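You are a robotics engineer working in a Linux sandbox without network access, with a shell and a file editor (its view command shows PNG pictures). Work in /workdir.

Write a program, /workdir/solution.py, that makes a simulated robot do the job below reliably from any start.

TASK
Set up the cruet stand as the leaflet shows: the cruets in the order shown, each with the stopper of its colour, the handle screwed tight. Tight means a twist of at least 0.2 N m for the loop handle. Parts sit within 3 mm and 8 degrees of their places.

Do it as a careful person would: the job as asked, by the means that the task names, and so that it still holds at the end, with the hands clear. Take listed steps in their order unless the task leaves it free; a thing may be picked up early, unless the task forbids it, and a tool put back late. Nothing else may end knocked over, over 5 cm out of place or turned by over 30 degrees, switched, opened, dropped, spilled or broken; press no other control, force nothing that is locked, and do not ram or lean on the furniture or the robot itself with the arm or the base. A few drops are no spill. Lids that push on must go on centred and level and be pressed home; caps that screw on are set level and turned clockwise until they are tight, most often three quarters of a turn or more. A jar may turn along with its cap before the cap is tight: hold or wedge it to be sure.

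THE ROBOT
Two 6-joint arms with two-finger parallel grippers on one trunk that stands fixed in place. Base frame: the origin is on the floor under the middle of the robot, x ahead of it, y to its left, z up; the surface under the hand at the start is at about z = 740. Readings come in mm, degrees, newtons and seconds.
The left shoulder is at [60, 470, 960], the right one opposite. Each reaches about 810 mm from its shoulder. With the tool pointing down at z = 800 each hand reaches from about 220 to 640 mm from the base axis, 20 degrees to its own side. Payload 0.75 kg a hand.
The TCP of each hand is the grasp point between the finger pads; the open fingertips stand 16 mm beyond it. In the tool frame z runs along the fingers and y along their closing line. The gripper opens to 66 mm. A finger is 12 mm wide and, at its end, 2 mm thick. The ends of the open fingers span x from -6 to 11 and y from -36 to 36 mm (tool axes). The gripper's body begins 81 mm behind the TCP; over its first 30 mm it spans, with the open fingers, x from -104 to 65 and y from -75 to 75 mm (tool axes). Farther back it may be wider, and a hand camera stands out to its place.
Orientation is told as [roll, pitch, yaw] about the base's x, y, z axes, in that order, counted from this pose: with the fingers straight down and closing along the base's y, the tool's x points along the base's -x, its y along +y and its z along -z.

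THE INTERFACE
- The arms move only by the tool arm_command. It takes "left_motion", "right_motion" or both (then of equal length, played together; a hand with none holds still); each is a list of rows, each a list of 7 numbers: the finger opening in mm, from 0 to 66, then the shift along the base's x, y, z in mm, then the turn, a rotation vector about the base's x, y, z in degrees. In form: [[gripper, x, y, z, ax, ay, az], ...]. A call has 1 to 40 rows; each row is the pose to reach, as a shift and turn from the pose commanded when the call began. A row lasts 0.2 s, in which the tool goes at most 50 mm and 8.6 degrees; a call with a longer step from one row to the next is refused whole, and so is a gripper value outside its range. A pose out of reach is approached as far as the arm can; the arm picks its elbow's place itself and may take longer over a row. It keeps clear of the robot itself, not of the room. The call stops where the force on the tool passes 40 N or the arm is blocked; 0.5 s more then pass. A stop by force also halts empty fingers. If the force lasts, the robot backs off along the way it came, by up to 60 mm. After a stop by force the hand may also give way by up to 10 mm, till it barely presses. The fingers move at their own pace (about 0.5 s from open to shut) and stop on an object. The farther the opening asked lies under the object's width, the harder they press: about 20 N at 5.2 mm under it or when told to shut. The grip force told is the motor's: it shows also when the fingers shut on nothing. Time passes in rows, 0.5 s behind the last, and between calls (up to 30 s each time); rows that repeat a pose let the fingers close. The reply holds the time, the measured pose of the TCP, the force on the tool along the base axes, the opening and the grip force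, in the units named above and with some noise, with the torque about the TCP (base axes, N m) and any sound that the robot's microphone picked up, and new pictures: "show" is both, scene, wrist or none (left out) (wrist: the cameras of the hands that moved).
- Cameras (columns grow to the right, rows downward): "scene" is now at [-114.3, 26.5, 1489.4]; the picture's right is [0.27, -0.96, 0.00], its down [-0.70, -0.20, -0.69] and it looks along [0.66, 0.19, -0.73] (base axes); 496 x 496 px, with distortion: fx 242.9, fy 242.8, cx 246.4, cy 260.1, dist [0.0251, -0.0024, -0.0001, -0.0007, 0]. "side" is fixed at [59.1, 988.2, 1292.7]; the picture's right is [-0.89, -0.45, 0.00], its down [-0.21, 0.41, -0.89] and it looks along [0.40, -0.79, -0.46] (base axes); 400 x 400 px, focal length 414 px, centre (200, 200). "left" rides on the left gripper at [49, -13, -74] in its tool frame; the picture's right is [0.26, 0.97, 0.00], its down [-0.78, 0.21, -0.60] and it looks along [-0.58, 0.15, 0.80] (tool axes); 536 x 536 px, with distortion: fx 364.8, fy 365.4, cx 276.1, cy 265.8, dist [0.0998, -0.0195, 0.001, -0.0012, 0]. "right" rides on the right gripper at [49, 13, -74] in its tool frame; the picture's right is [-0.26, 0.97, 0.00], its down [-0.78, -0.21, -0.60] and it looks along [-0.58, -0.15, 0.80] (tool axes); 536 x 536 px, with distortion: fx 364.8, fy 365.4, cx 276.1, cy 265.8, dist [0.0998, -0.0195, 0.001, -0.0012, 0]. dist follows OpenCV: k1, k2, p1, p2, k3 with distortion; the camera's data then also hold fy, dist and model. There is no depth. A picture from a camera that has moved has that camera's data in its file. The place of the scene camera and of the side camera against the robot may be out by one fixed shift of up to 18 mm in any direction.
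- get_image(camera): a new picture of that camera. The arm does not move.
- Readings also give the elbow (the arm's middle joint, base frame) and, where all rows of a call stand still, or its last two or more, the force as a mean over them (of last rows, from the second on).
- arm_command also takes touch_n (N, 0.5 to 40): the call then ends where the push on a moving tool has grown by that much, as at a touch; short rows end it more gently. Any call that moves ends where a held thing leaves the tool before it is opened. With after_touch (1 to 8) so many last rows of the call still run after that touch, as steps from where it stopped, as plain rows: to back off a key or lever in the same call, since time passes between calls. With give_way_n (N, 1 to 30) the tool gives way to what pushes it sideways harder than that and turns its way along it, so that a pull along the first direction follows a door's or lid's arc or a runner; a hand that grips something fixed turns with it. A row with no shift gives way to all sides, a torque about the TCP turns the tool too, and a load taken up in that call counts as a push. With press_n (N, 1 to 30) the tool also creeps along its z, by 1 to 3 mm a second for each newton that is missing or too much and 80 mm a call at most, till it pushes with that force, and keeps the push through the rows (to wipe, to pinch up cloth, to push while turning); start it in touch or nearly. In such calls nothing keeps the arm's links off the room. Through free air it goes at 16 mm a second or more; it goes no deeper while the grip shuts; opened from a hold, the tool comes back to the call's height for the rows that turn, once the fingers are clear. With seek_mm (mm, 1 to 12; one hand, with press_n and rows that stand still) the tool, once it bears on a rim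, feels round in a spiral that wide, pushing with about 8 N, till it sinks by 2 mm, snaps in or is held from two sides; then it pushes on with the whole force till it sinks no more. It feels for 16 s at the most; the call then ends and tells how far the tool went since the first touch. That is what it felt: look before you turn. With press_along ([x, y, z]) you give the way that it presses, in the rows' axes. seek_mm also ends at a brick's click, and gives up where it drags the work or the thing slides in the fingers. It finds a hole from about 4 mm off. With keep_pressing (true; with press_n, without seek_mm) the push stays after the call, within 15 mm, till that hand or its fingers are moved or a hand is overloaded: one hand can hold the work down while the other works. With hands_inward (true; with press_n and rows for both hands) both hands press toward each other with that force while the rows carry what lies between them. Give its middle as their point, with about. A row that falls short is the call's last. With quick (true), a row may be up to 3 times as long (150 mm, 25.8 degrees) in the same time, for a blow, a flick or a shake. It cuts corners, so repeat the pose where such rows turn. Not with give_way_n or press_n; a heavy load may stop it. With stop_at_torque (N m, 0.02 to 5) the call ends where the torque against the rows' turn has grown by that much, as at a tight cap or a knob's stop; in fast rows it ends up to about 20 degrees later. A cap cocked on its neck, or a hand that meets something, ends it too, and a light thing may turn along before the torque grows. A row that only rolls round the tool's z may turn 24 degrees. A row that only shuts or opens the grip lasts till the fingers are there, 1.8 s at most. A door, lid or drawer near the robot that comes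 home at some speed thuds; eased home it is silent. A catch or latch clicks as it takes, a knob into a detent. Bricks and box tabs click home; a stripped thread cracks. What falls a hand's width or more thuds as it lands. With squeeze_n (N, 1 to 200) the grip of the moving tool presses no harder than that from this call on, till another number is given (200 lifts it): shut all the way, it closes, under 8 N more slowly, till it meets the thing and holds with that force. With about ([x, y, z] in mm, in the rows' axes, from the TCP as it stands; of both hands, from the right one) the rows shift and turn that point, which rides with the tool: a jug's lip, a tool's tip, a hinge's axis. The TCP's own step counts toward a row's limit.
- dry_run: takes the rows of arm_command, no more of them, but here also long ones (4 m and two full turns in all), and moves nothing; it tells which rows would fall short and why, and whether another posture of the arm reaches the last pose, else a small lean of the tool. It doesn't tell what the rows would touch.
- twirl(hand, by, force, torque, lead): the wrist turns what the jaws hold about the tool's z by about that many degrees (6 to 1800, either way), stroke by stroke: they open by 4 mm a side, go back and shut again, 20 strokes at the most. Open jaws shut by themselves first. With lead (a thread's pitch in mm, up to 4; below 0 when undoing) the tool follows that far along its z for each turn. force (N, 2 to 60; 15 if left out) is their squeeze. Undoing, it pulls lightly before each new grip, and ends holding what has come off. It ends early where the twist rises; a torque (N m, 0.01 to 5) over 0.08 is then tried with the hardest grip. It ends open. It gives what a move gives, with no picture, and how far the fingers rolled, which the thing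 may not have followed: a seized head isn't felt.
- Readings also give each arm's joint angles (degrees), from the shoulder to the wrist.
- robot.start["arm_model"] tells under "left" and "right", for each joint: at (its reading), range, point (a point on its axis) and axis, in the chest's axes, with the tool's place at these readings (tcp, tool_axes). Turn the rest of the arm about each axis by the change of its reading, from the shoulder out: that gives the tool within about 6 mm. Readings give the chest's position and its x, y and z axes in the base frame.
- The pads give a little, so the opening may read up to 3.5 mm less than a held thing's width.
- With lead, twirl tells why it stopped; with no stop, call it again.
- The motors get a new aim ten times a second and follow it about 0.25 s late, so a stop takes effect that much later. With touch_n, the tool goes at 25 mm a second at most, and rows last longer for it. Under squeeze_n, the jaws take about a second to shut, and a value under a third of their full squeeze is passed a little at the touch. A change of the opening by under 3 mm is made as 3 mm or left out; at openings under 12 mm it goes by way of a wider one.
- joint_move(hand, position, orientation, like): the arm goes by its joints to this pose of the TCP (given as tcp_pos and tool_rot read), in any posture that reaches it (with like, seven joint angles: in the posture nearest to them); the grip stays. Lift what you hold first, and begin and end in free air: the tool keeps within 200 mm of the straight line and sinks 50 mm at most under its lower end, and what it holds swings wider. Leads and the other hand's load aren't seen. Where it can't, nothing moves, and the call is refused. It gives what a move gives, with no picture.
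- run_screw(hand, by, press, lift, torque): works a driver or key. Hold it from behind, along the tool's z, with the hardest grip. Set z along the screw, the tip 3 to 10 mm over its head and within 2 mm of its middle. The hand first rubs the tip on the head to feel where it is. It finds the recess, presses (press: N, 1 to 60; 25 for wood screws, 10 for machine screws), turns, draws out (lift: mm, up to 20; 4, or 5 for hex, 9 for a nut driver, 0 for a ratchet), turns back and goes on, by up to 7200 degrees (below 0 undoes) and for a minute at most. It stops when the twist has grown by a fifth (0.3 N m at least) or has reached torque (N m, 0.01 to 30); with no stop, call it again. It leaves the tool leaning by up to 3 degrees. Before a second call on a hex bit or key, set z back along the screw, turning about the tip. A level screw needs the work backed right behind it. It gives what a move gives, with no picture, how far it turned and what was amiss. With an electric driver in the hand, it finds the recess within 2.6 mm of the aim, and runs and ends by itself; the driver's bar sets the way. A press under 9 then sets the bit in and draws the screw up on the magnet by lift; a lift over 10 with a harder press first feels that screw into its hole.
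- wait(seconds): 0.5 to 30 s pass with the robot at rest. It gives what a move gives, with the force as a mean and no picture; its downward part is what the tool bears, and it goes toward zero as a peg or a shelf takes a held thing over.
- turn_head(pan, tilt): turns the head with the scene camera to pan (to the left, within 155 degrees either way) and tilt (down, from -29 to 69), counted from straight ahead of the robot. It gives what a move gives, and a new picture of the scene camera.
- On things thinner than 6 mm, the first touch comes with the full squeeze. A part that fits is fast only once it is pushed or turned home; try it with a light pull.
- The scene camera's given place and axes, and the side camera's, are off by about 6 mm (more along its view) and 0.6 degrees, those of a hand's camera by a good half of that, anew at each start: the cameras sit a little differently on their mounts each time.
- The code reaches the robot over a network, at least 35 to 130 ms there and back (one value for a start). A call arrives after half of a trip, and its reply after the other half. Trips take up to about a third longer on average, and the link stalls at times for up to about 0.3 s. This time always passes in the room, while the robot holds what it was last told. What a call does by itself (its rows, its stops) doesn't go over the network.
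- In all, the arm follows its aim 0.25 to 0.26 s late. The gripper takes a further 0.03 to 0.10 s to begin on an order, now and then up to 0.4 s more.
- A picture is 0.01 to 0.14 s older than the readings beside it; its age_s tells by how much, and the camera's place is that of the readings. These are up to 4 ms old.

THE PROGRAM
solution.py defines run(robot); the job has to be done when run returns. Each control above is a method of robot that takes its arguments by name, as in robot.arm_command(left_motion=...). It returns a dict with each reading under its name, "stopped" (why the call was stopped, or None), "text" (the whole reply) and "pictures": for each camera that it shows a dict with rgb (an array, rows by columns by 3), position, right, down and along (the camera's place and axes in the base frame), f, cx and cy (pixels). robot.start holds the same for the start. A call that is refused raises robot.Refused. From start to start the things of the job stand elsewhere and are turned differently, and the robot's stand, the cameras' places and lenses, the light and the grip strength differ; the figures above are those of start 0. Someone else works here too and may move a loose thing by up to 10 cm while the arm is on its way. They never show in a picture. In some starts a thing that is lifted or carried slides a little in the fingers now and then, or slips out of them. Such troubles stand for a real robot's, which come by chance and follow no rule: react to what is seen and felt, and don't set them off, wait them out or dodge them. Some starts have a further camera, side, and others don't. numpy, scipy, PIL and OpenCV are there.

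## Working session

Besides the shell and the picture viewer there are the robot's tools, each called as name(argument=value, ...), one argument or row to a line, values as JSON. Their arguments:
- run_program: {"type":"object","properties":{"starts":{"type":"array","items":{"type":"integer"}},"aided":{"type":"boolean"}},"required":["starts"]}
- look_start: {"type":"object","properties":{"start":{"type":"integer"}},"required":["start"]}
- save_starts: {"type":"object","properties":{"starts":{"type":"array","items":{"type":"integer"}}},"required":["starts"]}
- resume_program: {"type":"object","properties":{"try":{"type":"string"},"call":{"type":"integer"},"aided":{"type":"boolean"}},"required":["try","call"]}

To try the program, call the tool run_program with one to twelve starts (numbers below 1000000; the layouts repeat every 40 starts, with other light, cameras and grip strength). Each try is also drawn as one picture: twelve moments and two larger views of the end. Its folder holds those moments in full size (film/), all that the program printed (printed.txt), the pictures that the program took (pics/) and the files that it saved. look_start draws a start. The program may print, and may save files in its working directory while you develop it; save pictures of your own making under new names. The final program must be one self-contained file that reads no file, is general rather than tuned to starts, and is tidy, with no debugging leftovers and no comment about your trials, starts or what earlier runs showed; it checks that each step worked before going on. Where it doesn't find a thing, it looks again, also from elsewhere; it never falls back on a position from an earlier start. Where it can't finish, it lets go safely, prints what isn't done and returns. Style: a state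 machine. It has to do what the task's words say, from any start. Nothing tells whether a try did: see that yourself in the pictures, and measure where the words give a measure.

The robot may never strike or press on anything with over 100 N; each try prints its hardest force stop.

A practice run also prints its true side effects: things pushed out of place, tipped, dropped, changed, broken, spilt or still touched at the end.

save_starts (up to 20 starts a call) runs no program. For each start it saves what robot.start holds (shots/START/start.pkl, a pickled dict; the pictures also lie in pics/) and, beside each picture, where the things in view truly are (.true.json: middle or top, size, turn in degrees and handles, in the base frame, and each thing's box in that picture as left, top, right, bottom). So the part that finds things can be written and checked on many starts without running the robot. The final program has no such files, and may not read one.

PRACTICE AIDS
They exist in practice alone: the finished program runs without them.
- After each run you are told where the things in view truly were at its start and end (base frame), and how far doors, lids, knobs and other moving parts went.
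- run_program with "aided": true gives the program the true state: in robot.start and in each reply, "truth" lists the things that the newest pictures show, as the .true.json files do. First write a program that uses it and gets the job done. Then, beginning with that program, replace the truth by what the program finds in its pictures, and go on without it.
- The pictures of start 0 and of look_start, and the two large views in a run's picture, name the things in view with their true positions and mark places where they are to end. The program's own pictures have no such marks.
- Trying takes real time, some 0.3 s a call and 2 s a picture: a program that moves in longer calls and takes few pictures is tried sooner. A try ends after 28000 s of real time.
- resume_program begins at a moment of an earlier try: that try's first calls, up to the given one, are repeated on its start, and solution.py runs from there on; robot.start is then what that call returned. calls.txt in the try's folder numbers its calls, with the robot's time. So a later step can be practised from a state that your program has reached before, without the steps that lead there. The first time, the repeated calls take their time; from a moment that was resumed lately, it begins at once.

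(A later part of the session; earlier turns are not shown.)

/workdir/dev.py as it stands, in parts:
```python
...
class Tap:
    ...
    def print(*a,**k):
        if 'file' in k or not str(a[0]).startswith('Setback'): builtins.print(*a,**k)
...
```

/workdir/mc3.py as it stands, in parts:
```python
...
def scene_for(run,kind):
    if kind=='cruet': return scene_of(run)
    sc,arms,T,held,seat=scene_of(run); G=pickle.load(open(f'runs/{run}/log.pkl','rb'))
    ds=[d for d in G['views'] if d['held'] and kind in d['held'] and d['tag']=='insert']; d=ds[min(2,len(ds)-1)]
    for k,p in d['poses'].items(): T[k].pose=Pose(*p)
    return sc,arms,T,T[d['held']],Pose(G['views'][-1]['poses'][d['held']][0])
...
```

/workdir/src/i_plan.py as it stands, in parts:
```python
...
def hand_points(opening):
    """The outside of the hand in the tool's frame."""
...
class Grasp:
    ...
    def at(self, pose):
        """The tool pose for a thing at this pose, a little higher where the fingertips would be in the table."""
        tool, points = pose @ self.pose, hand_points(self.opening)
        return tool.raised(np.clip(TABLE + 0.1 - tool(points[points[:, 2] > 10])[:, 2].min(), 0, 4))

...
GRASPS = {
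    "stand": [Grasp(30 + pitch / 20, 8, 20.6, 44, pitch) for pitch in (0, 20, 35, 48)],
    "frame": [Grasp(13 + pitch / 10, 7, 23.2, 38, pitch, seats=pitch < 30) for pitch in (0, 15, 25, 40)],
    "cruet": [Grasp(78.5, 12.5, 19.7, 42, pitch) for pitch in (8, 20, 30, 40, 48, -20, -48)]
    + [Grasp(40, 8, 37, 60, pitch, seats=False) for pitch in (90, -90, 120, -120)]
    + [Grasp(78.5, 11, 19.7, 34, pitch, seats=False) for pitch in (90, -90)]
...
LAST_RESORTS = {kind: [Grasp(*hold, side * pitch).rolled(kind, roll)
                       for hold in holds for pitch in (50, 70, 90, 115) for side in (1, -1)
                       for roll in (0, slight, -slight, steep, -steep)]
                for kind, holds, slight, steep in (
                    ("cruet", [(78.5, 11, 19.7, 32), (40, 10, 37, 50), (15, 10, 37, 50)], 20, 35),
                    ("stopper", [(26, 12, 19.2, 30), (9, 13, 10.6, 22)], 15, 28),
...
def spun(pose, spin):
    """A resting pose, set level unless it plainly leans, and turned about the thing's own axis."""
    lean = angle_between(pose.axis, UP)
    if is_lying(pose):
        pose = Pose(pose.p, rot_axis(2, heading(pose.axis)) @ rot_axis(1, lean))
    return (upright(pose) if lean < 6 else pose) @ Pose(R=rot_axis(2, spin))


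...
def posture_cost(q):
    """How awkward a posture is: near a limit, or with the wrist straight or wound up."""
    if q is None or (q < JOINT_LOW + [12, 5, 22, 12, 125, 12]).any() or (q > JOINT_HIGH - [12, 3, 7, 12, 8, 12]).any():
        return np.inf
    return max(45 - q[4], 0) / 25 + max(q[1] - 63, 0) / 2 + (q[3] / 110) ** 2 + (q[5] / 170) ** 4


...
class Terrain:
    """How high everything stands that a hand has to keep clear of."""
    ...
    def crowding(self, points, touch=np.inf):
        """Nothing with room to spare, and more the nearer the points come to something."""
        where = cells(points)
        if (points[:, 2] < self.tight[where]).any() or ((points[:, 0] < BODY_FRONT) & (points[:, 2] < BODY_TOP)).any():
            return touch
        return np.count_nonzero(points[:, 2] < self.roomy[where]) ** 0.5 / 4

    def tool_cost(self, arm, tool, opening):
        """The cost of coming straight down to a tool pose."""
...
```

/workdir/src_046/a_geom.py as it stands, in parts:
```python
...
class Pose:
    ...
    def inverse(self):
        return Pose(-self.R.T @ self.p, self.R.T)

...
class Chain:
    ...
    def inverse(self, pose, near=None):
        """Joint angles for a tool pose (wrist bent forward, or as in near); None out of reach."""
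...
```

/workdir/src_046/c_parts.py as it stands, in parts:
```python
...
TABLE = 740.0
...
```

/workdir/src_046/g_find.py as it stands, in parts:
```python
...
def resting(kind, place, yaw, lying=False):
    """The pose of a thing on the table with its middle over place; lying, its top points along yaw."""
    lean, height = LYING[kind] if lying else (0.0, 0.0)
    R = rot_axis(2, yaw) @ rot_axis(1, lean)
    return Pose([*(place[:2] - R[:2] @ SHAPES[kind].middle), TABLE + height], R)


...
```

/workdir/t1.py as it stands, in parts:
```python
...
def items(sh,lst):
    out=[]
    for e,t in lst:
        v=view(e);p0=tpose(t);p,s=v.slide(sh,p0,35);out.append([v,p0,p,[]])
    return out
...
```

```bash
cd /workdir && cat end.py pm.py; cat src/e_arm.py
```

```text
import glob,os,cv2,numpy as np,sys
ts=[]
for d in sorted(glob.glob('runs/%s_*'%sys.argv[1])):
    fs=sorted(glob.glob(d+'/pics/*.png'),key=lambda f:int(os.path.basename(f).split('_')[0]))
    im=cv2.resize(cv2.imread(fs[-1]),(380,380),interpolation=cv2.INTER_AREA); cv2.putText(im,d.split('start')[1],(4,18),0,.6,(0,255,255),2); ts.append(im)
cv2.imwrite('v/end.jpg',np.vstack([np.hstack(ts[i:i+4]) for i in range(0,12,4)]))
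import sys,glob,os,cv2,numpy as np
run,a,b=sys.argv[1],int(sys.argv[2]),int(sys.argv[3]); size=int(sys.argv[4]) if len(sys.argv)>4 else 300
fs=sorted([f for f in glob.glob(f'runs/{run}/pics/*.png') if a<=int(os.path.basename(f).split('_')[0])<=b],key=lambda f:int(os.path.basename(f).split('_')[0]))
ts=[]
for f in fs:
    im=cv2.resize(cv2.imread(f),(size,size),interpolation=cv2.INTER_AREA); cv2.putText(im,os.path.basename(f)[:-4],(4,16),0,.5,(0,255,255),1); ts.append(im)
n=max(1,1500//size)
while len(ts)%n: ts.append(np.zeros_like(ts[0]))
cv2.imwrite('v/a.jpg',np.vstack([np.hstack(ts[i:i+n]) for i in range(0,len(ts),n)]))


# ---------------------------------------------------------------- moving an arm

REVERSAL = np.array([0.05, 0.1, 1.0, 0.03, 0.03, 0.03])  # over so many degrees a joint's friction turns round


class Setback(Exception):
    """A step did not work out; the job looks again and goes on."""


class Arm:
    """One arm. Its joints read wrong by an offset, and by a small part that holds only near one posture."""

    def __init__(self, robot, side):
        self.robot, self.side, self.chain = robot, side, Chain(side)
        self.read(robot.start)
        self.offset, self.local, self.anchor = np.zeros(6), np.zeros(6), self.reading
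        self.relax()
        self.opening, self.held = 66.0, None
        self.mount = find_mount(robot.start["pictures"][side], self.pose, self.width)

    def read(self, reply):
        """Takes in a reply. The tool's pose gives the joint angles more finely than they are told."""
        turn = Rotation.from_euler("xyz", reply[self.side + "_tool_rot"], degrees=True).as_matrix()
        coarse = np.array(reply[self.side + "_joint angles"])[[0, 1, 3, 4, 5, 6]]
        fine = self.chain.inverse(Pose(reply[self.side + "_tcp_pos"], turn @ TOOL_DOWN), coarse)
        self.reading = coarse if fine is None or abs(fine - coarse).max() > 0.5 else fine
        self.reply, self.width = reply, reply[self.side + "_gripper_width"]
        self.moment = np.array(reply[self.side + "_moment"])

    def memory(self, reading):
        return np.exp(-abs(reading - self.anchor).max() / 30)

    def corrected(self, reading):
        return reading + self.offset + self.local * self.memory(reading)

    @property
    def angles(self):
        return self.corrected(self.reading)

    @property
    def pose(self):
        return self.chain.forward(self.angles)

    @property
    def wound(self):
        """How far the last joint is turned clockwise."""
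        return self.chain.sign * self.angles[5]

    def lead(self, angles, way):
        """By how much the commands lead the joints against friction and weight; way is 1 forward, -1 backward."""
        points, _, pose = self.chain.links(angles)
        masses = np.array([points[2], points[3], points[3] + 110 * pose.axis]) - points[0]
        weight = masses @ direction(self.chain.sign * angles[0]) @ [0.5, 0.4, 1.0]
        backward = np.array([-0.15, -0.3 - 0.0026 * weight, -0.62, -0.2, -0.34, -0.08])
        forward = np.array([0.15, -0.1, 0.03, 0.17, 0.24, 0.16])
        return (forward + backward + way * (forward - backward)) / 2

    def play(self, rows, **options):
        """One call of arm_command. Tells why it was stopped, if it was."""
        try:
            self.read(self.robot.arm_command(**{self.side + "_motion": rows}, **options))
        except self.robot.Refused as refusal:
            raise Setback("a move was refused: %s" % refusal) from refusal
        return self.reply["stopped"]

    def follow(self, path, **options):
        """Plays true joint angles, a row each. Tells why it was stopped, if it was."""
        error, previous, surplus = self.angles - self.reading, self.angles, self.surplus
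        poses = [self.chain.forward(self.command)]
        for angles in path:
            step, previous = angles - previous, angles
            way = np.clip(self.way + step / REVERSAL, -1, 1)
            self.way, surplus = way, surplus * np.exp(-abs(step) / 8) * (way * self.way >= 0)
            self.command = angles - error + self.lead(angles, self.way) + surplus
            last, pose = poses[-1], self.chain.forward(self.command)
            parts = int(max(norm(pose.p - last.p) / 48, last.angle_to(pose) / 8.3)) + 1
            poses += [last.toward(pose, part / parts) for part in range(1, parts + 1)]
        for first in range(0, len(poses) - 1, 40):
            rows = [[float(v) for v in (self.opening, *(pose.p - poses[first].p), *rotvec(pose.R @ poses[first].R.T))]
                    for pose in poses[first + 1:first + 41]]
            if self.play(rows, **options):
                break
        self.surplus = np.clip(self.command - self.reading - self.lead(self.angles, self.way), -2, 2)
        stopped = self.reply["stopped"]
        if stopped or "press_n" in options:
            self.relax()
        return stopped

    def solve(self, pose, near=None):
        angles = self.chain.inverse(pose, self.angles if near is None else near)
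        if angles is None:
            raise Setback("a pose is out of reach")
        return angles

    def line(self, target, step):
        """Joint angles along the straight way to a pose, slowing toward its end."""
        start, path = self.pose, [self.angles]
        count = int(max(norm(target.p - start.p) / step, start.angle_to(target) / 6)) + 2
        for share in 1 - (1 - np.arange(1, count + 1) / count) ** 1.5:
            path.append(self.solve(start.toward(target, share), path[-1]))
        return path[1:]

    def run(self, path):
        stopped = self.follow(path)
        if stopped:
            raise Setback("the %s arm was stopped: %s" % (self.side, stopped))
        if norm(self.chain.forward(path[-1]).p - self.pose.p) > 30:
            self.relax()
            raise Setback("the %s arm did not get there" % self.side)

    def go(self, target, step=25):
        self.run(self.line(target, step))

    def arc(self, goal, bulge=np.zeros(3)):
        """Joint angles on the way to these, all joints in step, with the middle shifted by bulge. None out of reach."""
        start, path = self.angles, []
        length = norm(self.chain.forward(goal).p - self.pose.p) + 2 * norm(bulge)
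        count = int(max(length / 32, abs(goal - start).max() / 5.5)) + 3
        for phase in np.pi * np.arange(1, count + 1) / count:
            angles = start + (goal - start) * (1 - np.cos(phase)) / 2
            if bulge.any():
                angles = self.chain.inverse(self.chain.forward(angles).shifted(bulge * np.sin(phase)), angles)
                if angles is None or angles[4] < 12 or ((angles < JOINT_LOW + 4) | (angles > JOINT_HIGH - 4)).any():
                    return None
            path.append(angles)
        return path

    def roll(self, angle, step):
        """Joint angles that turn the tool clockwise about its own axis by the last joint alone."""
        shares = np.linspace(0, 1, int(abs(angle) / step) + 1)[1:]
        return [self.angles + [0, 0, 0, 0, 0, self.chain.sign * angle * share] for share in shares]

    def carrying(self, point, shift, level=False):
        """Joint angles that shift a point of the tool by the large joints alone, since the wrist sticks and slips.

        A level shift leaves the height free and spares the shoulder, which has the most play."""
        angles, goal = self.angles, self.pose(point) + shift
        joints, ways = ([0, 2], [0, 1]) if level else ([0, 1, 2], [0, 1, 2])
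        for _ in range(3):
            points, axes, pose = self.chain.links(angles)
            rates = np.radians(np.cross(axes, pose(point) - points))[np.ix_(joints, ways)]
            miss = (goal - pose(point))[ways]
            angles[joints] += np.linalg.solve(rates @ rates.T + 0.01 * np.eye(len(joints)), rates @ miss)
        return angles

    def sinking(self, point, depth):
        """Joint angles that lower a point of the tool with the wrist at rest, so that the point strays the least."""
        return [self.carrying(point, -way * UP) for way in np.linspace(0, depth, 7)[1:]]

    def settle(self, target, point=(0, 0, 0), within=0.6, height_within=2.5, leeway=0.0, tries=8):
        """Works a point of the tool to where it is when the tool has the target pose, always coming from above.

        Each time it has sunk too far, it starts again from higher up, and may end higher by leeway."""
        for _ in range(2):
            if self.pose.angle_to(target) > 1.5:
                self.run([self.solve(target)] * 2)
        sunk = 0
        for _ in range(tries):
            miss = target(point) - self.pose(point)
            if miss[2] > height_within:
                self.run([self.carrying(point, miss + min(12 + 7 * sunk, 26) * UP)] * 2)
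                miss, sunk = target(point) - self.pose(point), sunk + 1
            level = -height_within - sunk * leeway < miss[2] < height_within
            if level and norm(miss[:2]) < within:
                break
            share = 0.8 if self.way[1] > 0 else 0.45  # a shoulder that turns round runs on by some millimetres
            self.run([self.carrying(point, miss * [1, 1, share], level)] * 2)

    def relax(self):
        """Sets the command to where the arm is, so that it neither pushes nor springs."""
        position, turn, like = (self.reply[self.side + key] for key in ("_tcp_pos", "_tool_rot", "_joint angles"))
        self.command, self.way, self.surplus = self.reading, np.zeros(6), np.zeros(6)
        with contextlib.suppress(self.robot.Refused):
            self.read(self.robot.joint_move(hand=self.side, position=position, orientation=turn, like=like))

    def feel_for_hole(self):
        """Feels round with the held thing until it sinks in."""
        self.relax()
        self.play([[self.opening, 0, 0, 0, 0, 0, 0]] * 3, press_n=8, seek_mm=5)
        self.relax()

    def set_opening(self, opening):
        self.opening = opening
        self.follow([self.angles] * 3)

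    def take_picture(self):
        stopped = self.follow([self.angles], show="wrist")
        return Shot(self, (self.robot.get_image(camera=self.side) if stopped else self.reply)["pictures"][self.side])


class Shot(View):
    """A picture of a hand's camera. Its pose follows what is learnt of the arm's errors, also later on."""

    def __init__(self, arm, picture):
        super().__init__(picture)
        self.arm, self.reading, self.width = arm, arm.reading, arm.width
        self.tints, self.verdicts, self.shows_stand = None, {}, False
        self.locate()

    def locate(self):
        self.angles = self.arm.corrected(self.reading)
        self.tool = self.arm.chain.forward(self.angles)
        self.pose = self.tool @ self.arm.mount
```

```bash
cd /workdir && ls runs/052_start1047 runs/052_start1047/film; cat runs/052_start1047/printed.txt; cat mc3.py; cat dev.py; cat dev_drop.py; cat build.sh
```

```text
runs/052_start1047:
calls.txt
film
film.png
pics
printed.txt
solution.py

runs/052_start1047/film:
00_0s.png
01_45s.png
02_107s.png
03_149s.png
04_215s.png
05_303s.png
06_466s.png
07_637s.png
08_785s.png
09_917s.png
10_1129s.png
11_1277s.png
Setback: the blue stopper did not go home
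Setback: the left arm was stopped: stopped in row 7 (left hand): the held thing left the tool; the commanded pose is now the measured one
No way to go on was found; looking again.
No way to go on was found; looking again.
No way to go on was found; looking again.
No way to go on was found; looking again.
No way to go on was found; looking again.
No way to go on was found; looking again.
No way to go on was found; looking again.
No way to go on was found; looking again.
No way to go on was found; looking again.
No way to go on was found; looking again.
No way to go on was found; looking again.
Not done: the handle is not in its place; the handle is not tight
from mc2 import *
kind=sys.argv[1]
def scene_for(run,kind):
    if kind=='cruet': return scene_of(run)
    sc,arms,T,held,seat=scene_of(run); G=pickle.load(open(f'runs/{run}/log.pkl','rb'))
    ds=[d for d in G['views'] if d['held'] and kind in d['held'] and d['tag']=='insert']; d=ds[min(2,len(ds)-1)]
    for k,p in d['poses'].items(): T[k].pose=Pose(*p)
    return sc,arms,T,T[d['held']],Pose(G['views'][-1]['poses'][d['held']][0])
if __name__=='__main__':
    rng=np.random.default_rng(0); fam={}
    if kind=='stopper':
        for h,d,w,o in((26,11,19.2,32),(26,13,19.2,30),(9,13,10.6,22)):
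            for p in (32,46,60,76,90,110,125,140):
                for r in (0,15,28):
                    for s in(1,-1): fam[h,o,s*p,r]=Grasp(h,d,w,o,s*p)
    else:
        for h,d,w,o in((42,10,11.5,36),(25,11,13,28),(42,11,11.5,26)):
            for p in (52,72,96,120,138):
                for r in (0,15,28):
                    for s in(1,-1): fam[h,o,s*p,r]=Grasp(h,d,w,o,s*p)
    cases=[]; n=0; ims=[]
    for run in RUNS:
        sc,arms,T,held,seat=scene_for(run,kind); sc.margin=0.; poses=rolled_drops(sc,held,rng,60); ter=Terrain(sc,[held]); items=[]
        for pose in poses:
            held.pose=pose; n+=1; c=min(ter.best_pick(arm,g,held)[0] for arm in arms for g in GRASPS[kind]); items.append((pose,40 if kind=='stopper' else 100,c))
            if c==np.inf:
                cases.append((run,(pose.p,pose.R),{k for k,g in fam.items() if pick(ter,arms,g,pose,k[3])<np.inf}))
        ims.append(plot(sc,ter,items,run))
    cv2.imwrite('v/%s.png'%kind,np.vstack([np.hstack(ims[i:i+2]) for i in range(0,8,2)]))
    print(len(cases),'of',n,'none helps',sum(not c[2] for c in cases))
    left=[c[2] for c in cases if c[2]]
    while left:
        k,c=collections.Counter(k for s in left for k in s).most_common(1)[0]; left=[s for s in left if k not in s]; print(k,c)
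        if c<2: break


import pickle, time, traceback
np.set_printoptions(suppress=True,precision=1,linewidth=200)
TN={'stand':'cruet stand','frame':'ring frame','handle':'loop handle','block':'drilled stopper block'}
def fmt(x):
    if isinstance(x,Thing): return x.name
    if isinstance(x,(float,np.floating)): return '%.2f'%x
    if isinstance(x,tuple): return '('+' '.join(map(fmt,x))+')'
    return str(x)[:70]
class Tap:
    def __init__(s,robot): s.robot=robot; s.start=robot.start; s.Refused=robot.Refused; s.n=0; s.pics=0; s.clock=0; s.calls=[]; s.truth={t['name']:t for t in robot.start.get('truth',[])}
    def __getattr__(s,n):
        def f(**k):
            r=getattr(s.robot,n)(**k); s.n+=1; s.pics+=len(r.get('pictures') or {}); s.clock=r['clock']
            s.truth.update({t['name']:t for t in r.get('truth',[])})
            s.calls.append((n,k,{a:b for a,b in r.items() if a not in('pictures',)}))
            return r
        return f
def run(robot):
    for side in('left','right'):
        if side not in robot.start.get('pictures',{}): robot.start['pictures']=dict(robot.start.get('pictures',{}),**robot.get_image(camera=side)['pictures'])
    tap=Tap(robot); out=open('trace.txt','w'); views=[]; t0=time.time()
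    def say(*a): print('%d/%d'%(tap.n,tap.pics),*map(fmt,a),file=out,flush=True)
    def tr(t):
        x=tap.truth.get(TN.get(t.kind,t.name)); return x and 'T%s y%s t%s z%s'%([int(v) for v in x['centre'][:2]],int(x['yaw']),x['tilt'],int(x['foot_top_z'][0]))
    class J(Job):
        def step(s,name,state):
            m=s.move; s.name=name
            if s.name=='approach': say('== MOVE',m.thing,m.arm.side,m.grasp.height,m.grasp.pitch,'roll',m.grasp.roll,'resort' if s.scene.last_resorts else '',m.spin,'cost',m.cost,'from',m.thing.middle,'lying' if is_lying(m.thing.pose) else '','to',m.destination and m.destination.p,m.destination and is_lying(m.destination),tr(m.thing))
            elif s.name!='choose': say('--',s.name,tr(m.thing) if m else '')
            if name=='grip': say('   grip',m.thing,s.arm.pose.inverse()(m.tool().p))
            try: return state(s)
            except Setback as e: say('!! SETBACK',e); raise
            except Exception: say('!! CRASH'); print(traceback.format_exc(),file=out); s.crashes=getattr(s,'crashes',0)+1; s.setbacks+=10*(s.crashes>2); print('CRASH',traceback.format_exc()[-150:]); raise
            finally:
                if s.name in('insert','set_down','slide','tighten'): say('   after',tr(m.thing),m.thing.pose and m.thing.middle,m.thing.seated,'stand',tr(s.stand),s.stand.pose and (s.stand.pose.p,heading(s.stand.pose.R[:,0])))
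        def press_down(s,*a):
            t=s.arm.held; off=lambda:(s.arm.pose@t.grip).p-s.seat(t).p
            b=off() if s.name=='insert' else None
            Job.press_down(s,*a)
            if b is not None: say('   press',t,b,off())
        def turn_handle(s,*a,**k):
            r=Job.turn_handle(s,*a,**k); say('   turn',s.turned,bool(r),s.twist(),s.arm.width); return r
    for name in 'survey choose study_post approach withdraw grip slide carry set_down insert screw regrip tighten inspect recover finish'.split():
        setattr(J,name,lambda s,name=name:s.step(name,getattr(Job,name)))
    def wrap_(cls,name,after):
        f=getattr(cls,name)
        def g(*a,**k):
            before=[(x.pose,x.grip) for x in a if isinstance(x,Thing)]; r=f(*a,**k); after(r,before,*a); return r
        setattr(cls,name,g)
    wrap_(Scene,'find',lambda r,b,sc,t,shots:say('   find',t,r and (t.pose.p,is_lying(t.pose))))
    wrap_(Scene,'seek',lambda r,b,sc,shot,t:say('   sought' if t.pose else '   lost',t))
    wrap_(Scene,'follow',lambda r,b,sc,shot,t:r is False and norm(t.middle-shot.pose.p)<300 and say('   missed',t))
    wrap_(Scene,'follow_held',lambda r,b,sc,shot:r or say('   missed held',shot.arm.held))
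    wrap_(Scene,'check_stance',lambda r,b,sc,shot,t:b[0][0] is not t.pose and say('   stance',t,angle_between(t.pose.axis,UP),t.pose.p))
    wrap_(Arm,'feel_for_hole',lambda r,b,arm:say('   felt',arm.pose.p))
    global print
    import builtins
    def print(*a,**k):
        if 'file' in k or not str(a[0]).startswith('Setback'): builtins.print(*a,**k)
    job=J(tap); say('mounts',*[a.mount.p for a in job.arms])
    take=Arm.take_picture
    def take_picture(arm):
        shot=take(arm); shot.index=tap.n; shot.cam={k:v for k,v in arm.reply['pictures'][arm.side].items() if k!='rgb'}; return shot
    Arm.take_picture=take_picture
    obs=job.scene.observe
    def observe(shot):
        obs(shot); P=lambda p:(p.p,p.R); h=shot.arm.held
        views.append(dict(n=shot.index,tag=job.name,side=shot.arm.side,pic=shot.cam,q=shot.reading,mount=P(shot.arm.mount),table=job.scene.table_colour[shot.arm],cam=P(shot.pose),tool=P(shot.tool),w=shot.width,held=h and h.name,truth=dict(tap.truth),
            poses={t.name:P(t.pose or shot.tool@t.grip) for t in job.scene.things if t.pose or t is h}))
    job.scene.observe=observe
    try: job.run()
    except Exception: traceback.print_exc(); say(traceback.format_exc()[-300:])
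    finally:
        sc=job.scene; pickle.dump(dict(views=views,calls=tap.calls,maps=(sc.clutter,sc.on_table,sc.leaflets,sc.wall)),open('log.pkl','wb'))
        print('calls',tap.n,'pics',tap.pics,'clock',round(tap.clock),'real',round(time.time()-t0),'moves',job.moves,'surveys',job.surveys)

_rng=np.random.default_rng(int(__import__('time').time()*1000)%100000)
_best=Terrain.best_pick
def _best_pick(s,arm,grasp,thing):
    if is_lying(thing.pose) and not getattr(thing,'tested',0) and FORCE[0] and abs(grasp.roll)<=20*(thing.kind=='cruet')+0: return np.inf,0
    return _best(s,arm,grasp,thing)
FORCE=[False]; Terrain.best_pick=_best_pick
_next=Job.next_move
def _next_move(s):
    w=s.waiting()
    for t in w:
        if t.kind==w[0].kind and is_lying(t.pose) and not getattr(t,'tested',0):
            keep=s.scene.last_resorts; s.scene.last_resorts=LAST_RESORTS; FORCE[0]=True
            m=plan_move(t,s.seat(t),Terrain(s.scene,[t]),s.arms); FORCE[0]=False; s.scene.last_resorts=keep; t.tested=1
            if m: return m
    return _next(s)
Job.next_move=_next_move
_carry=Job.carry
def _carry_drop(s):
    t=s.arm.held; s.dropped=getattr(s,'dropped',0)
    if t.kind=='cruet' and s.dropped<3 and not getattr(t,'dropped',0) and s.frame.seated:
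        ter=Terrain(s.scene)
        for _ in range(400):
            p=np.array([s.scene.wall-_rng.uniform(35,130),_rng.uniform(-250,350),TABLE])
            if ter.free[cells(p)]<32: continue
            pose=Pose(p+UP*_rng.uniform(30,80),rot(_rng.uniform(10,25)*direction(_rng.uniform(0,360))))
            tools=[pose@Pose(R=rot_axis(2,a))@t.grip.inverse() for a in ANY_SPIN]; c=[ter.tool_cost(s.arm,x,66) for x in tools]
            if min(c)<8:
                tool=tools[np.argmin(c)]; s.travel(s.arm,tool.raised(70)); s.arm.go(tool); s.arm.set_opening(66.); s.arm.held=None; t.dropped=1; t.tested=0; s.dropped+=1
                raise Setback('dropped on purpose at %s'%p.round())
    return _carry(s)
Job.carry=_carry_drop
#!/bin/bash
# build.sh [extra files...] : concatenates src/*.py (+ extras) into solution.py
cd /workdir; cat src/[a-z]_*.py "$@" > solution.py
```

```bash
cd /workdir && cat src/f_world.py src/c_parts.py; sed -n 100,172p src/a_geom.py
```

```text
# ---------------------------------------------------------------- what is known of the things and the arms' errors

JOINT_OFFSETS = np.array([0.8, 0.8, 0.9, 2.5, 1.3, 1.5])
LOCAL_ERRORS = np.array([0.12, 0.2, 0.2, 0.25, 0.25, 0.3])


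class Thing:
    """A part of the set. It has a pose while it is known to rest somewhere, and a grip while a hand holds it."""

    def __init__(self, kind, colour=None):
        self.kind, self.colour, self.shape = kind, colour, SHAPES[kind]
        self.name = "%s %s" % (colour, kind) if colour else kind
        self.pose = self.grip = None
        self.seated, self.false_places, self.failed_holds = False, [], collections.Counter()

    @property
    def middle(self):
        return self.pose(self.shape.middle)


class World:
    """A Kalman filter over the poses of the things and the joint errors of both arms."""

    def __init__(self, arms, things):
        self.arms, self.things = arms, things
        self.block = {arm: np.arange(12) + 12 * k for k, arm in enumerate(arms)}
        self.block.update({thing: np.arange(6) + 12 * len(arms) + 6 * k for k, thing in enumerate(things)})
        arm_errors = np.tile(np.r_[JOINT_OFFSETS, LOCAL_ERRORS], len(arms))
        self.covariance = np.diag(np.r_[arm_errors, np.ones(6 * len(things))] ** 2)

    def put(self, thing, pose, covariance):
        block = self.block[thing]
        self.covariance[block], self.covariance[:, block] = 0, 0
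        self.covariance[np.ix_(block, block)] = covariance
        thing.pose = pose

    def loosen(self, things, shift, turn, height=0.0):
        """These things may have slid together over the table."""
        rates = np.zeros((len(self.covariance), 3))
        for thing in things:
            x, y, _ = np.radians(turn) * (thing.middle - things[0].pose.p)
            rates[self.block[thing][[0, 1, 5]]] = [[shift, 0, -y], [0, shift, x], [0, 0, turn]]
            self.covariance[self.block[thing][2], self.block[thing][2]] += height ** 2
        self.covariance += rates @ rates.T

    def enter(self, shot):
        """Turns to a picture: what was learnt of the arm's local error elsewhere fades."""
        arm = shot.arm
        block, kept = self.block[arm][6:], arm.memory(shot.reading)
        self.covariance[block] *= kept
        self.covariance[:, block] *= kept
        self.covariance[block, block] += (1 - kept ** 2) * LOCAL_ERRORS ** 2
        arm.local, arm.anchor = arm.local * kept, shot.reading
        shot.locate()

    def rates(self, shot, thing):
        """How each error moves the thing as the camera sees it."""
        points, axes, _ = shot.arm.chain.links(shot.angles)
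        joints = np.r_[np.radians(np.cross(axes, thing.middle - points)).T, axes.T]
        rates = np.zeros((6, len(self.covariance)))
        rates[:, self.block[shot.arm]], rates[:, self.block[thing]] = np.tile(-joints, 2), np.eye(6)
        return rates

    def doubt(self, shot, thing):
        rates = self.rates(shot, thing)
        return rates @ self.covariance @ rates.T + spread(0.5, 0.5)

    def range_of_search(self, shot, thing):
        return 3 * np.sqrt(np.linalg.eigvalsh(self.doubt(shot, thing)[:3, :3])[-1])

    def learn(self, shot, thing, sighting):
        """Takes a sighting in, unless it is at odds with what is known."""
        sight = sighting.pose(thing.shape.middle) - shot.pose.p
        noise = np.linalg.inv(sighting.information + np.linalg.inv(spread(30, 30)))
        miss = pose_change(thing.pose, sighting.pose, thing.shape) + noise @ sighting.pull
        noise += spread(0.15 + 0.001 * norm(sight), 0.5)
        noise[:3, :3] += np.outer(sight, sight) * (0.008 + 0.4 / thing.shape.area ** 0.5 * norm(sight) / 200) ** 2
        rates = self.rates(shot, thing)
        weight = np.linalg.inv(rates @ self.covariance @ rates.T + noise)
        if miss @ weight @ miss > 30:
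            return False
        gain = self.covariance @ rates.T @ weight
        change = gain @ miss
        self.covariance -= gain @ rates @ self.covariance
        self.covariance = (self.covariance + self.covariance.T) / 2
        for arm in self.arms:
            arm.offset, arm.local = arm.offset + change[self.block[arm][:6]], arm.local + change[self.block[arm][6:]]
        for each in self.things:
            if each.pose:
                each.pose = changed_pose(each.pose, change[self.block[each]], each.shape)
        shot.locate()
        return True

    def blockers(self, shot, *apart):
        """The fingers and all things, but for those named, as (shape, pose) pairs."""
        placed = [(thing.shape, thing.pose) for thing in self.things if thing.pose and thing not in apart]
        held = [(thing.shape, shot.tool @ thing.grip) for thing in [shot.arm.held] if thing and thing not in apart]
        return [(make_fingers(shot.width, 0.6), shot.tool)] + held + placed

    def sight(self, shot, thing):
        """Fits a thing near where it is thought to be."""
        blockers = self.blockers(shot, thing)
        pose = shot.slide(thing.shape, thing.pose, self.range_of_search(shot, thing), blockers)
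        return shot.fit(thing.shape, thing.pose, self.doubt(shot, thing), blockers, pose)


# ---------------------------------------------------------------- the parts and the fingers (mm)

TABLE = 740.0
DISC_TOP, FRAME_SEAT, POST_TOP, HANDLE_SEAT, STUD_TOP = 15.0, 41.5, 62.3, 63.6, 77.0
RING_OFFSET, RING_HEIGHT, HUB_HEIGHT = 33.0, 8.2, 22.0
CRUET_HEIGHT, PEG_LENGTH, BLOCK_HEIGHT = 90.0, 13.7, 24.0
LOOP_CENTRE, LOOP_RADIUS, LOOP_TUBE = 77.0, 19.0, 3.7
PLAN_VIEW_HEIGHT, PLAN_VIEW_SETBACK, LEAFLET_HEIGHT = 62.0, 33.0, 270.0
RINGS = [np.array([x * RING_OFFSET, y * RING_OFFSET, 0]) for x, y in ((1, 1), (1, -1), (-1, -1), (-1, 1))]  # clockwise


def make_box(low, high, spacing):
    return Convex(np.r_[low, high], loop_of(low) + loop_of(high) + list(zip(low, high)), spacing)


POST = make_box(square(9.5, FRAME_SEAT), square(9.5, POST_TOP), 1.0)
POST_ANY_WAY = Convex(np.concatenate([POST.corners @ rot_axis(2, yaw) for yaw in (0, 30, 60)]), [(UP * 45, UP * 50)])


def make_stand(post):
    return Shape([
        post,
        Lathe([(0, 0), (72.3, 0), (73.4, 12.6), (72.2, DISC_TOP), (0, DISC_TOP)], [2, 3], spacing=4),
        Lathe([(0, DISC_TOP), (13, DISC_TOP), (8, 20.8), (8, 38.4), (11.1, 39.4), (11.1, FRAME_SEAT), (0, FRAME_SEAT)],
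              [1, 5], spacing=2),
        Lathe([(0, POST_TOP), (2.6, POST_TOP), (2.6, 76.4), (2, STUD_TOP), (0, STUD_TOP)], spacing=1.5)], 40)


def make_frame():
    ring = [(19.8, 0), (23.5, 0), (23.5, RING_HEIGHT), (21, RING_HEIGHT), (19.8, 6.7)]
    hub = [(0, 0), (11.6, 0), (11.6, 21.4), (11, HUB_HEIGHT), (0, HUB_HEIGHT)]
    return Shape([Lathe(ring, [2, 3], Pose(centre), spacing=3) for centre in RINGS]
                 + [Lathe(hub, [3], spacing=2), Wire(loop_of(square(10.1, HUB_HEIGHT + 0.01)))], 10)


def make_cruet():
    return Shape([Lathe([(0, 0), (16.8, 0), (18.6, 2.7), (18.6, 51.7), (16.6, 60.4), (9.9, 69.3), (9.8, 73.5),
                         (9.8, 84.9), (11.2, 88), (11.2, CRUET_HEIGHT), (7.1, CRUET_HEIGHT), (6, 88.8), (6, 70),
                         (0, 70)], [9, 11], spacing=2)], 50)


def make_stopper():
    return Shape([Lathe([(0, 0), (4.5, 0), (5.3, 1.3), (5.3, PEG_LENGTH), (8.7, PEG_LENGTH), (8.7, 15.7), (5.4, 16.6),
                         (10.2, 20.8), (10.2, 31), (4, 38), (2.9, 39.5), (0, 39.5)], [9, 10], spacing=1.2)], 20)


def make_handle():
    angles = np.arange(16) * np.pi / 8
    stem = [(3, 0), (13.9, 0), (13.9, 3.1), (7.3, 8.1), (5, 45.1), (7.9, 52.2), (4.2, 59.6), (0, 59.6),
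            (0, 12), (3, 12)]
    tube = np.c_[LOOP_RADIUS + LOOP_TUBE * np.cos(angles), LOOP_TUBE * np.sin(angles)]
    return Shape([Lathe(stem, [0, 1, 2, 3], spacing=2),
                  Lathe(tube, place=Pose([0, 0, LOOP_CENTRE], rot_axis(1, 90)), spacing=2)], 50)


def make_block():
    return Shape([make_box(square(1, 0) * [200, 45, 1], square(1, BLOCK_HEIGHT) * [200, 45, 1], 3.0)], 12)


SHAPES = {"stand": make_stand(POST_ANY_WAY), "frame": make_frame(), "cruet": make_cruet(), "stopper": make_stopper(),
          "handle": make_handle(), "block": make_block()}

FINGER_TIP = np.array([[8.8, -0.15, 16], [-1.2, -0.15, 16], [8.8, 1.35, 16], [-1.2, 1.35, 16]])
FINGER_BACK = np.array([[24, 5.35, -45], [-22.1, 5.35, -45], [21.3, 27.15, -45], [-22.1, 27.15, -45]])


def make_fingers(opening, swell=0.0):
    """The two wedges in the tool's frame, grown by swell on every side."""
    grow = swell * np.array([[1, -1, 1], [-1, -1, 1], [1, 1, 1], [-1, 1, 1]])
    wedges = []
    for side in (1, -1):
        tip, back = ((corners + grow + [0, opening / 2, 0]) * [1, side, 1] for corners in (FINGER_TIP, FINGER_BACK))
        drawn = [(tip[0], tip[1]), (tip[1], back[1]), (tip[2], tip[2] + 0.6 * (back[2] - tip[2]))]
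        wedges.append(Convex(np.r_[tip, tip + 1.5 * (back - tip)], drawn))
    return Shape(wedges, 0)

    def raised(self, height):
        return self.shifted(UP * height)

    def turned(self, turn, about=None):
        about = self.p if about is None else about
        return Pose(about + turn @ (self.p - about), turn @ self.R)

    def angle_to(self, other):
        return norm(rotvec(other.R @ self.R.T))

    def toward(self, other, share):
        return Pose(self.p + share * (other.p - self.p), rot(share * rotvec(other.R @ self.R.T)) @ self.R)


def tool_axes(yaw, tilt=0.0):
    """Fingers down, closing line level, leaning by tilt so that they point along the heading yaw."""
    return rot_axis(2, yaw) @ rot_axis(1, -tilt) @ TOOL_DOWN


# ---------------------------------------------------------------- kinematics

UPPER_ARM = np.array([60.0, 0.0, 300.0])
FOREARM, HAND = 300.0, 199.7
FLANGE_TO_TOOL = np.array([[0.0, 0, 1], [0, 1, 0], [-1, 0, 0]])
JOINT_LOW = np.array([-175.0, -104, 2, -175, -105, -175])
JOINT_HIGH = np.array([175.0, 70, 152, 175, 126, 175])


class Chain:
    """The six joints of one arm."""

    def __init__(self, side):
        self.sign = -1.0 if side == "left" else 1.0
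        self.shoulder = np.array([60.0, -470.0 * self.sign, 960.0])

    def links(self, q):
        """Each joint's point and axis, and the tool's pose."""
        R1 = rot_axis(2, self.sign * q[0])
        R2 = R1 @ rot_axis(1, q[1])
        R3 = R2 @ rot_axis(1, q[2] - 90)
        R5 = R3 @ rot_axis(0, self.sign * q[3]) @ rot_axis(1, q[4])
        R6 = R5 @ rot_axis(0, self.sign * q[5])
        elbow = self.shoulder + R2 @ UPPER_ARM
        wrist = elbow + R3[:, 0] * FOREARM
        points = np.array([self.shoulder, self.shoulder, elbow, wrist, wrist, wrist])
        axes = np.array([self.sign * UP, R1[:, 1], R1[:, 1], self.sign * R3[:, 0], R5[:, 1], self.sign * R5[:, 0]])
        return points, axes, Pose(wrist + R6[:, 0] * HAND, R6 @ FLANGE_TO_TOOL)

    def forward(self, q):
        return self.links(q)[2]

    def inverse(self, pose, near=None):
        """Joint angles for a tool pose (wrist bent forward, or as in near); None out of reach."""
        d = pose.p - HAND * pose.axis - self.shoulder
        radius, span, upper = np.hypot(d[0], d[1]), norm(d), norm(UPPER_ARM)
        if not 60 < span < upper + FOREARM - 0.05:
            return None
        lift = np.arccos((upper ** 2 + span ** 2 - FOREARM ** 2) / (2 * upper * span))
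        bend = np.arccos((upper ** 2 + FOREARM ** 2 - span ** 2) / (2 * upper * FOREARM))
        offset = np.degrees(np.arctan2(UPPER_ARM[0], UPPER_ARM[2]))
        q = np.zeros(6)
        q[0] = self.sign * heading(d)
        q[1] = 90 - np.degrees(np.arctan2(d[2], radius) + lift) - offset
        q[2] = 180 - np.degrees(bend) + offset
        M = (rot_axis(2, self.sign * q[0]) @ rot_axis(1, q[1] + q[2] - 90)).T @ pose.R @ FLANGE_TO_TOOL.T
        q[3] = self.sign * np.degrees(np.arctan2(M[1, 0], -M[2, 0]))
        q[4] = np.degrees(np.arccos(np.clip(M[0, 0], -1, 1)))
        q[5] = self.sign * np.degrees(np.arctan2(M[0, 1], M[0, 2]))
        if near is None:
            return q
        options = [q, q * [1, 1, 1, 1, -1, 1] + [0, 0, 0, 180, 0, 180]]
        return min((near + wrap(o - near) for o in options), key=lambda o: norm(o - near))
```

View /workdir/runs/052_start1047/film.png

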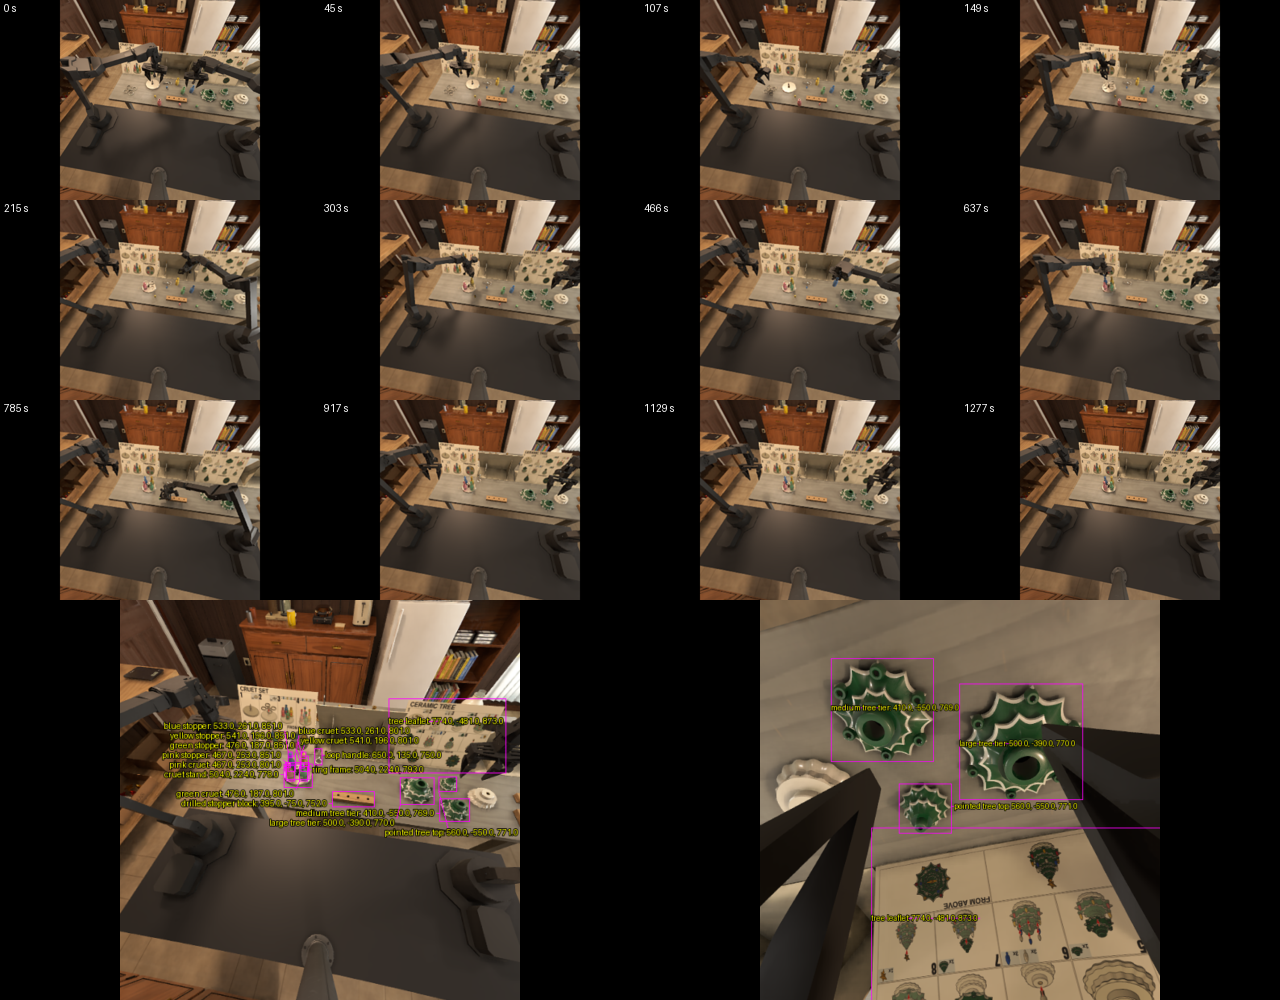

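```bash
cd /workdir && cat mc2.py mc.py | head -90; wc -l runs/052_start1047/calls.txt; grep -n "left the tool" runs/052_start1047/calls.txt | head; ls runs/052_start1047/pics | wc -l
```

```text
from mc import *
def rolled_drops(sc,thing,rng,n):
    """drop within the working area, roll sideways until something is met"""
    thing.pose=None; ter=Terrain(sc); out=[]; pts=np.concatenate(thing.shape.pieces)
    def free(pose):
        P=pose(pts); return (P[:,2]>=TABLE+ter.heights[cells(P)]-.5).all()
    while len(out)<n:
        p=np.array([rng.uniform(230,sc.wall-40),rng.uniform(-330,400),TABLE]); yaw=rng.uniform(0,360); pose=resting(thing.kind,p,yaw,True)
        if not(free(pose) and ter.free[cells(p)]>8): continue
        for _ in range(int(rng.exponential(90 if thing.kind=='cruet' else 20)/2)):
            nxt=pose.shifted(2*direction(yaw+90))
            if not free(nxt): break
            pose=nxt
        if sc.on_table[cells(pose(thing.shape.middle))]: out.append(pose)
    return out
RUNS='048_start801 048_start810 042_start406 042_start408 042_start411 042_start413 042_start407 042_start409 042_start410 042_start412 042_start414 042_start415 042_start416 041_start318 041_start319 041_start320'.split()
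def pick(ter,arms,g,pose,roll):
    best=np.inf
    for arm in arms:
        for spin in(0,180):
            for r in {roll,-roll}:
                tool=g.at(spun(pose,spin+r)); best=min(best,ter.tool_cost(arm,tool,g.opening))
    return best
if __name__=='__main__':
    rng=np.random.default_rng(0); fam={}
    for h,d,w,o in((78.5,12.5,19.7,42),(78.5,11,19.7,32),(40,8,37,60),(40,10,37,50),(15,10,37,50)):
        for p in ((30,48,70,90,110) if h>70 else (40,65,90,120,140)):
            for r in (0,20,35,48):
                for s in(1,-1): fam[h,o,s*p,r]=Grasp(h,d,w,o,s*p)
    cases=[]; n=0
    for run in RUNS:
        sc,arms,T,held,seat=scene_of(run); sc.margin=0.; poses=rolled_drops(sc,held,rng,100); ter=Terrain(sc,[held])
        for pose in poses:
            held.pose=pose; n+=1
            if min(ter.best_pick(arm,g,held)[0] for arm in arms for g in GRASPS['cruet'])==np.inf:
                cases.append((run,(pose.p,pose.R),{k for k,g in fam.items() if pick(ter,arms,g,pose,k[3])<np.inf}))
    pickle.dump(cases,open('mc2.pkl','wb')); print(len(cases),'of',n,'none helps',sum(not c[2] for c in cases))
    left=[c[2] for c in cases if c[2]]
    while left:
        k,c=collections.Counter(k for s in left for k in s).most_common(1)[0]; left=[s for s in left if k not in s]; print(k,c)
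        if c<2: break
from vw import *
def scene_of(run,ncruets=2):
    G=pickle.load(open(f'runs/{run}/log.pkl','rb'))
    arms=[]
    for side in('left','right'):
        a=Arm.__new__(Arm); a.side=side; a.chain=Chain(side); a.held=None; arms.append(a)
    things=[Thing('cruet',c) for c in TINTS]+[Thing(k) for k in('stand','frame','block')]+[Thing('stopper',c) for c in TINTS]+[Thing('handle')]
    sc=Scene(arms,things); T={t.name:t for t in things}; sc.clutter,sc.on_table,sc.leaflets,sc.wall=G['maps']
    for d in G['views']:
        on=[k for k,p in d['poses'].items() if 'cruet' in k and k!=d['held'] and 'stand' in d['poses'] and norm((p[0]-d['poses']['stand'][0])[:2])<55]
        if len(on)==ncruets and d['held'] and 'cruet' in d['held'] and d['tag']=='grip': break
    else: return None
    for k,p in d['poses'].items(): T[k].pose=Pose(*p)
    held=T[d['held']]; last=G['views'][-1]['poses']
    return sc,arms,T,held,Pose(last[d['held']][0])
def drops(sc,thing,rng,n,near_wall=False):
    thing.pose=None; ter=Terrain(sc); out=[]
    while len(out)<n:
        p=np.array([rng.uniform(sc.wall-70 if near_wall else 230,sc.wall),rng.uniform(-400,450),TABLE]); pose=resting(thing.kind,p,rng.uniform(0,360),True)
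        fp=relief(thing.shape,pose)>0
        if (ter.heights[fp]==0).all() and sc.on_table[cells(p)] and norm((p-sc.stand.pose.p)[:2])<500: out.append(pose)
    return out

def plot(sc,ter,items,title):
    k=1.2/1; im=(255-2*np.minimum(ter.heights,100)-30*~sc.on_table).clip(0,255).astype(np.uint8); im=cv2.cvtColor(cv2.resize(im,None,fx=CELL*.6,fy=CELL*.6,interpolation=cv2.INTER_NEAREST),cv2.COLOR_GRAY2BGR)
    px=lambda p:(int((p[1]+560)*.6),int((p[0]-200)*.6))
    for pose,h,c in items:
        col=(0,0,255) if c==np.inf else (0,150,0) if c<12 else (0,160,255); cv2.line(im,px(pose.p),px(pose([0,0,h])),col,1,cv2.LINE_AA); cv2.circle(im,px(pose([0,0,h])),2,col,-1)
    cv2.putText(im,title,(5,15),0,.5,(255,0,0),1); return im[:300]
if __name__=='__main__':
    runs=sys.argv[2:]; rng=np.random.default_rng(0); ims=[]
    for run in runs:
        sc,arms,T,held,seat=scene_of(run); sc.margin=0.; poses=drops(sc,held,rng,int(sys.argv[1])); ter=Terrain(sc,[held]); items=[]
        for pose in poses:
            held.pose=pose; items.append((pose,90,min(ter.best_pick(arm,g,held)[0] for arm in arms for g in GRASPS['cruet'])))
        bad=sum(c==np.inf for *_,c in items); print(run,bad,len(poses)); ims.append(plot(sc,ter,items,'%s %d/%d'%(run,bad,len(poses))))
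    cv2.imwrite('v/a.png',np.vstack([np.hstack(ims[i:i+2]) for i in range(0,len(ims),2)]))
784 runs/052_start1047/calls.txt
484
```

```bash
cd /workdir && cat > far.py <<'E'
import sys; sys.argv=['x','handle']
from mc3 import *
sc,arms,T,held,seat=scene_for('042_start407','handle')
print('stand',sc.stand.pose.p,'wall',sc.wall)
for k,t in T.items(): print(k, t.pose and t.pose.p.round())
sc.margin=0.
for stand_shift in (np.zeros(3),):
  for yaw in range(0,360,30):
    pose=resting('handle',np.array([650,135,TABLE]),yaw,True); held.pose=pose; ter=Terrain(sc,[held])
    out=[]
    for g in GRASPS['handle']+LAST_RESORTS['handle']:
        for arm in arms:
            for spin in (0,180):
                tool=g.at(spun(pose,spin)); q=arm.chain.inverse(tool)
                if q is None: why='reach'
                elif posture_cost(q)==np.inf: why='posture'
                elif ter.crowding(tool(hand_points(g.opening)))==np.inf: why='crowd'
                elif ter.tool_cost(arm,tool,g.opening)==np.inf: why='high'
                else: why='ok'
                out.append(why)
    print(yaw,dict(collections.Counter(out)))
E
python3 far.py; python3 pm.py 052_start1047 0 9999 100 >/dev/null; ls runs/052_start1047/pics | tail -30
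```

```text
stand [509.13 220.05 740.19] wall 680.2519071629133
blue cruet [538. 257. 756.]
yellow cruet [544. 190. 756.]
green cruet [479. 185. 756.]
pink cruet [473. 250. 756.]
stand [509. 220. 740.]
frame [509. 220. 782.]
block [400. -79. 740.]
blue stopper [539. 257. 832.]
yellow stopper [544. 190. 832.]
green stopper [479. 184. 832.]
pink stopper [473. 250. 832.]
handle [509. 220. 806.]
0 {'reach': 397, 'posture': 12, 'crowd': 11}
30 {'reach': 405, 'crowd': 9, 'posture': 6}
60 {'reach': 408, 'posture': 12}
90 {'reach': 399, 'crowd': 10, 'posture': 11}
120 {'posture': 20, 'reach': 388, 'crowd': 12}
150 {'posture': 27, 'reach': 380, 'crowd': 13}
180 {'posture': 22, 'reach': 387, 'crowd': 11}
210 {'reach': 399, 'crowd': 10, 'posture': 11}
240 {'reach': 408, 'posture': 12}
270 {'reach': 405, 'crowd': 9, 'posture': 6}
300 {'reach': 397, 'posture': 12, 'crowd': 11}
330 {'reach': 385, 'crowd': 14, 'posture': 21}
812_right.json
812_right.png
814_right.json
814_right.png
816_right.json
816_right.png
818_right.json
818_right.png
820_right.json
820_right.png
822_left.json
822_left.png
824_left.json
824_left.png
826_left.json
826_left.png
828_left.json
828_left.png
830_left.json
830_left.png
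834_right.json
834_right.png
836_right.json
836_right.png
838_right.json
838_right.png
840_right.json
840_right.png
842_right.json
842_right.png
```

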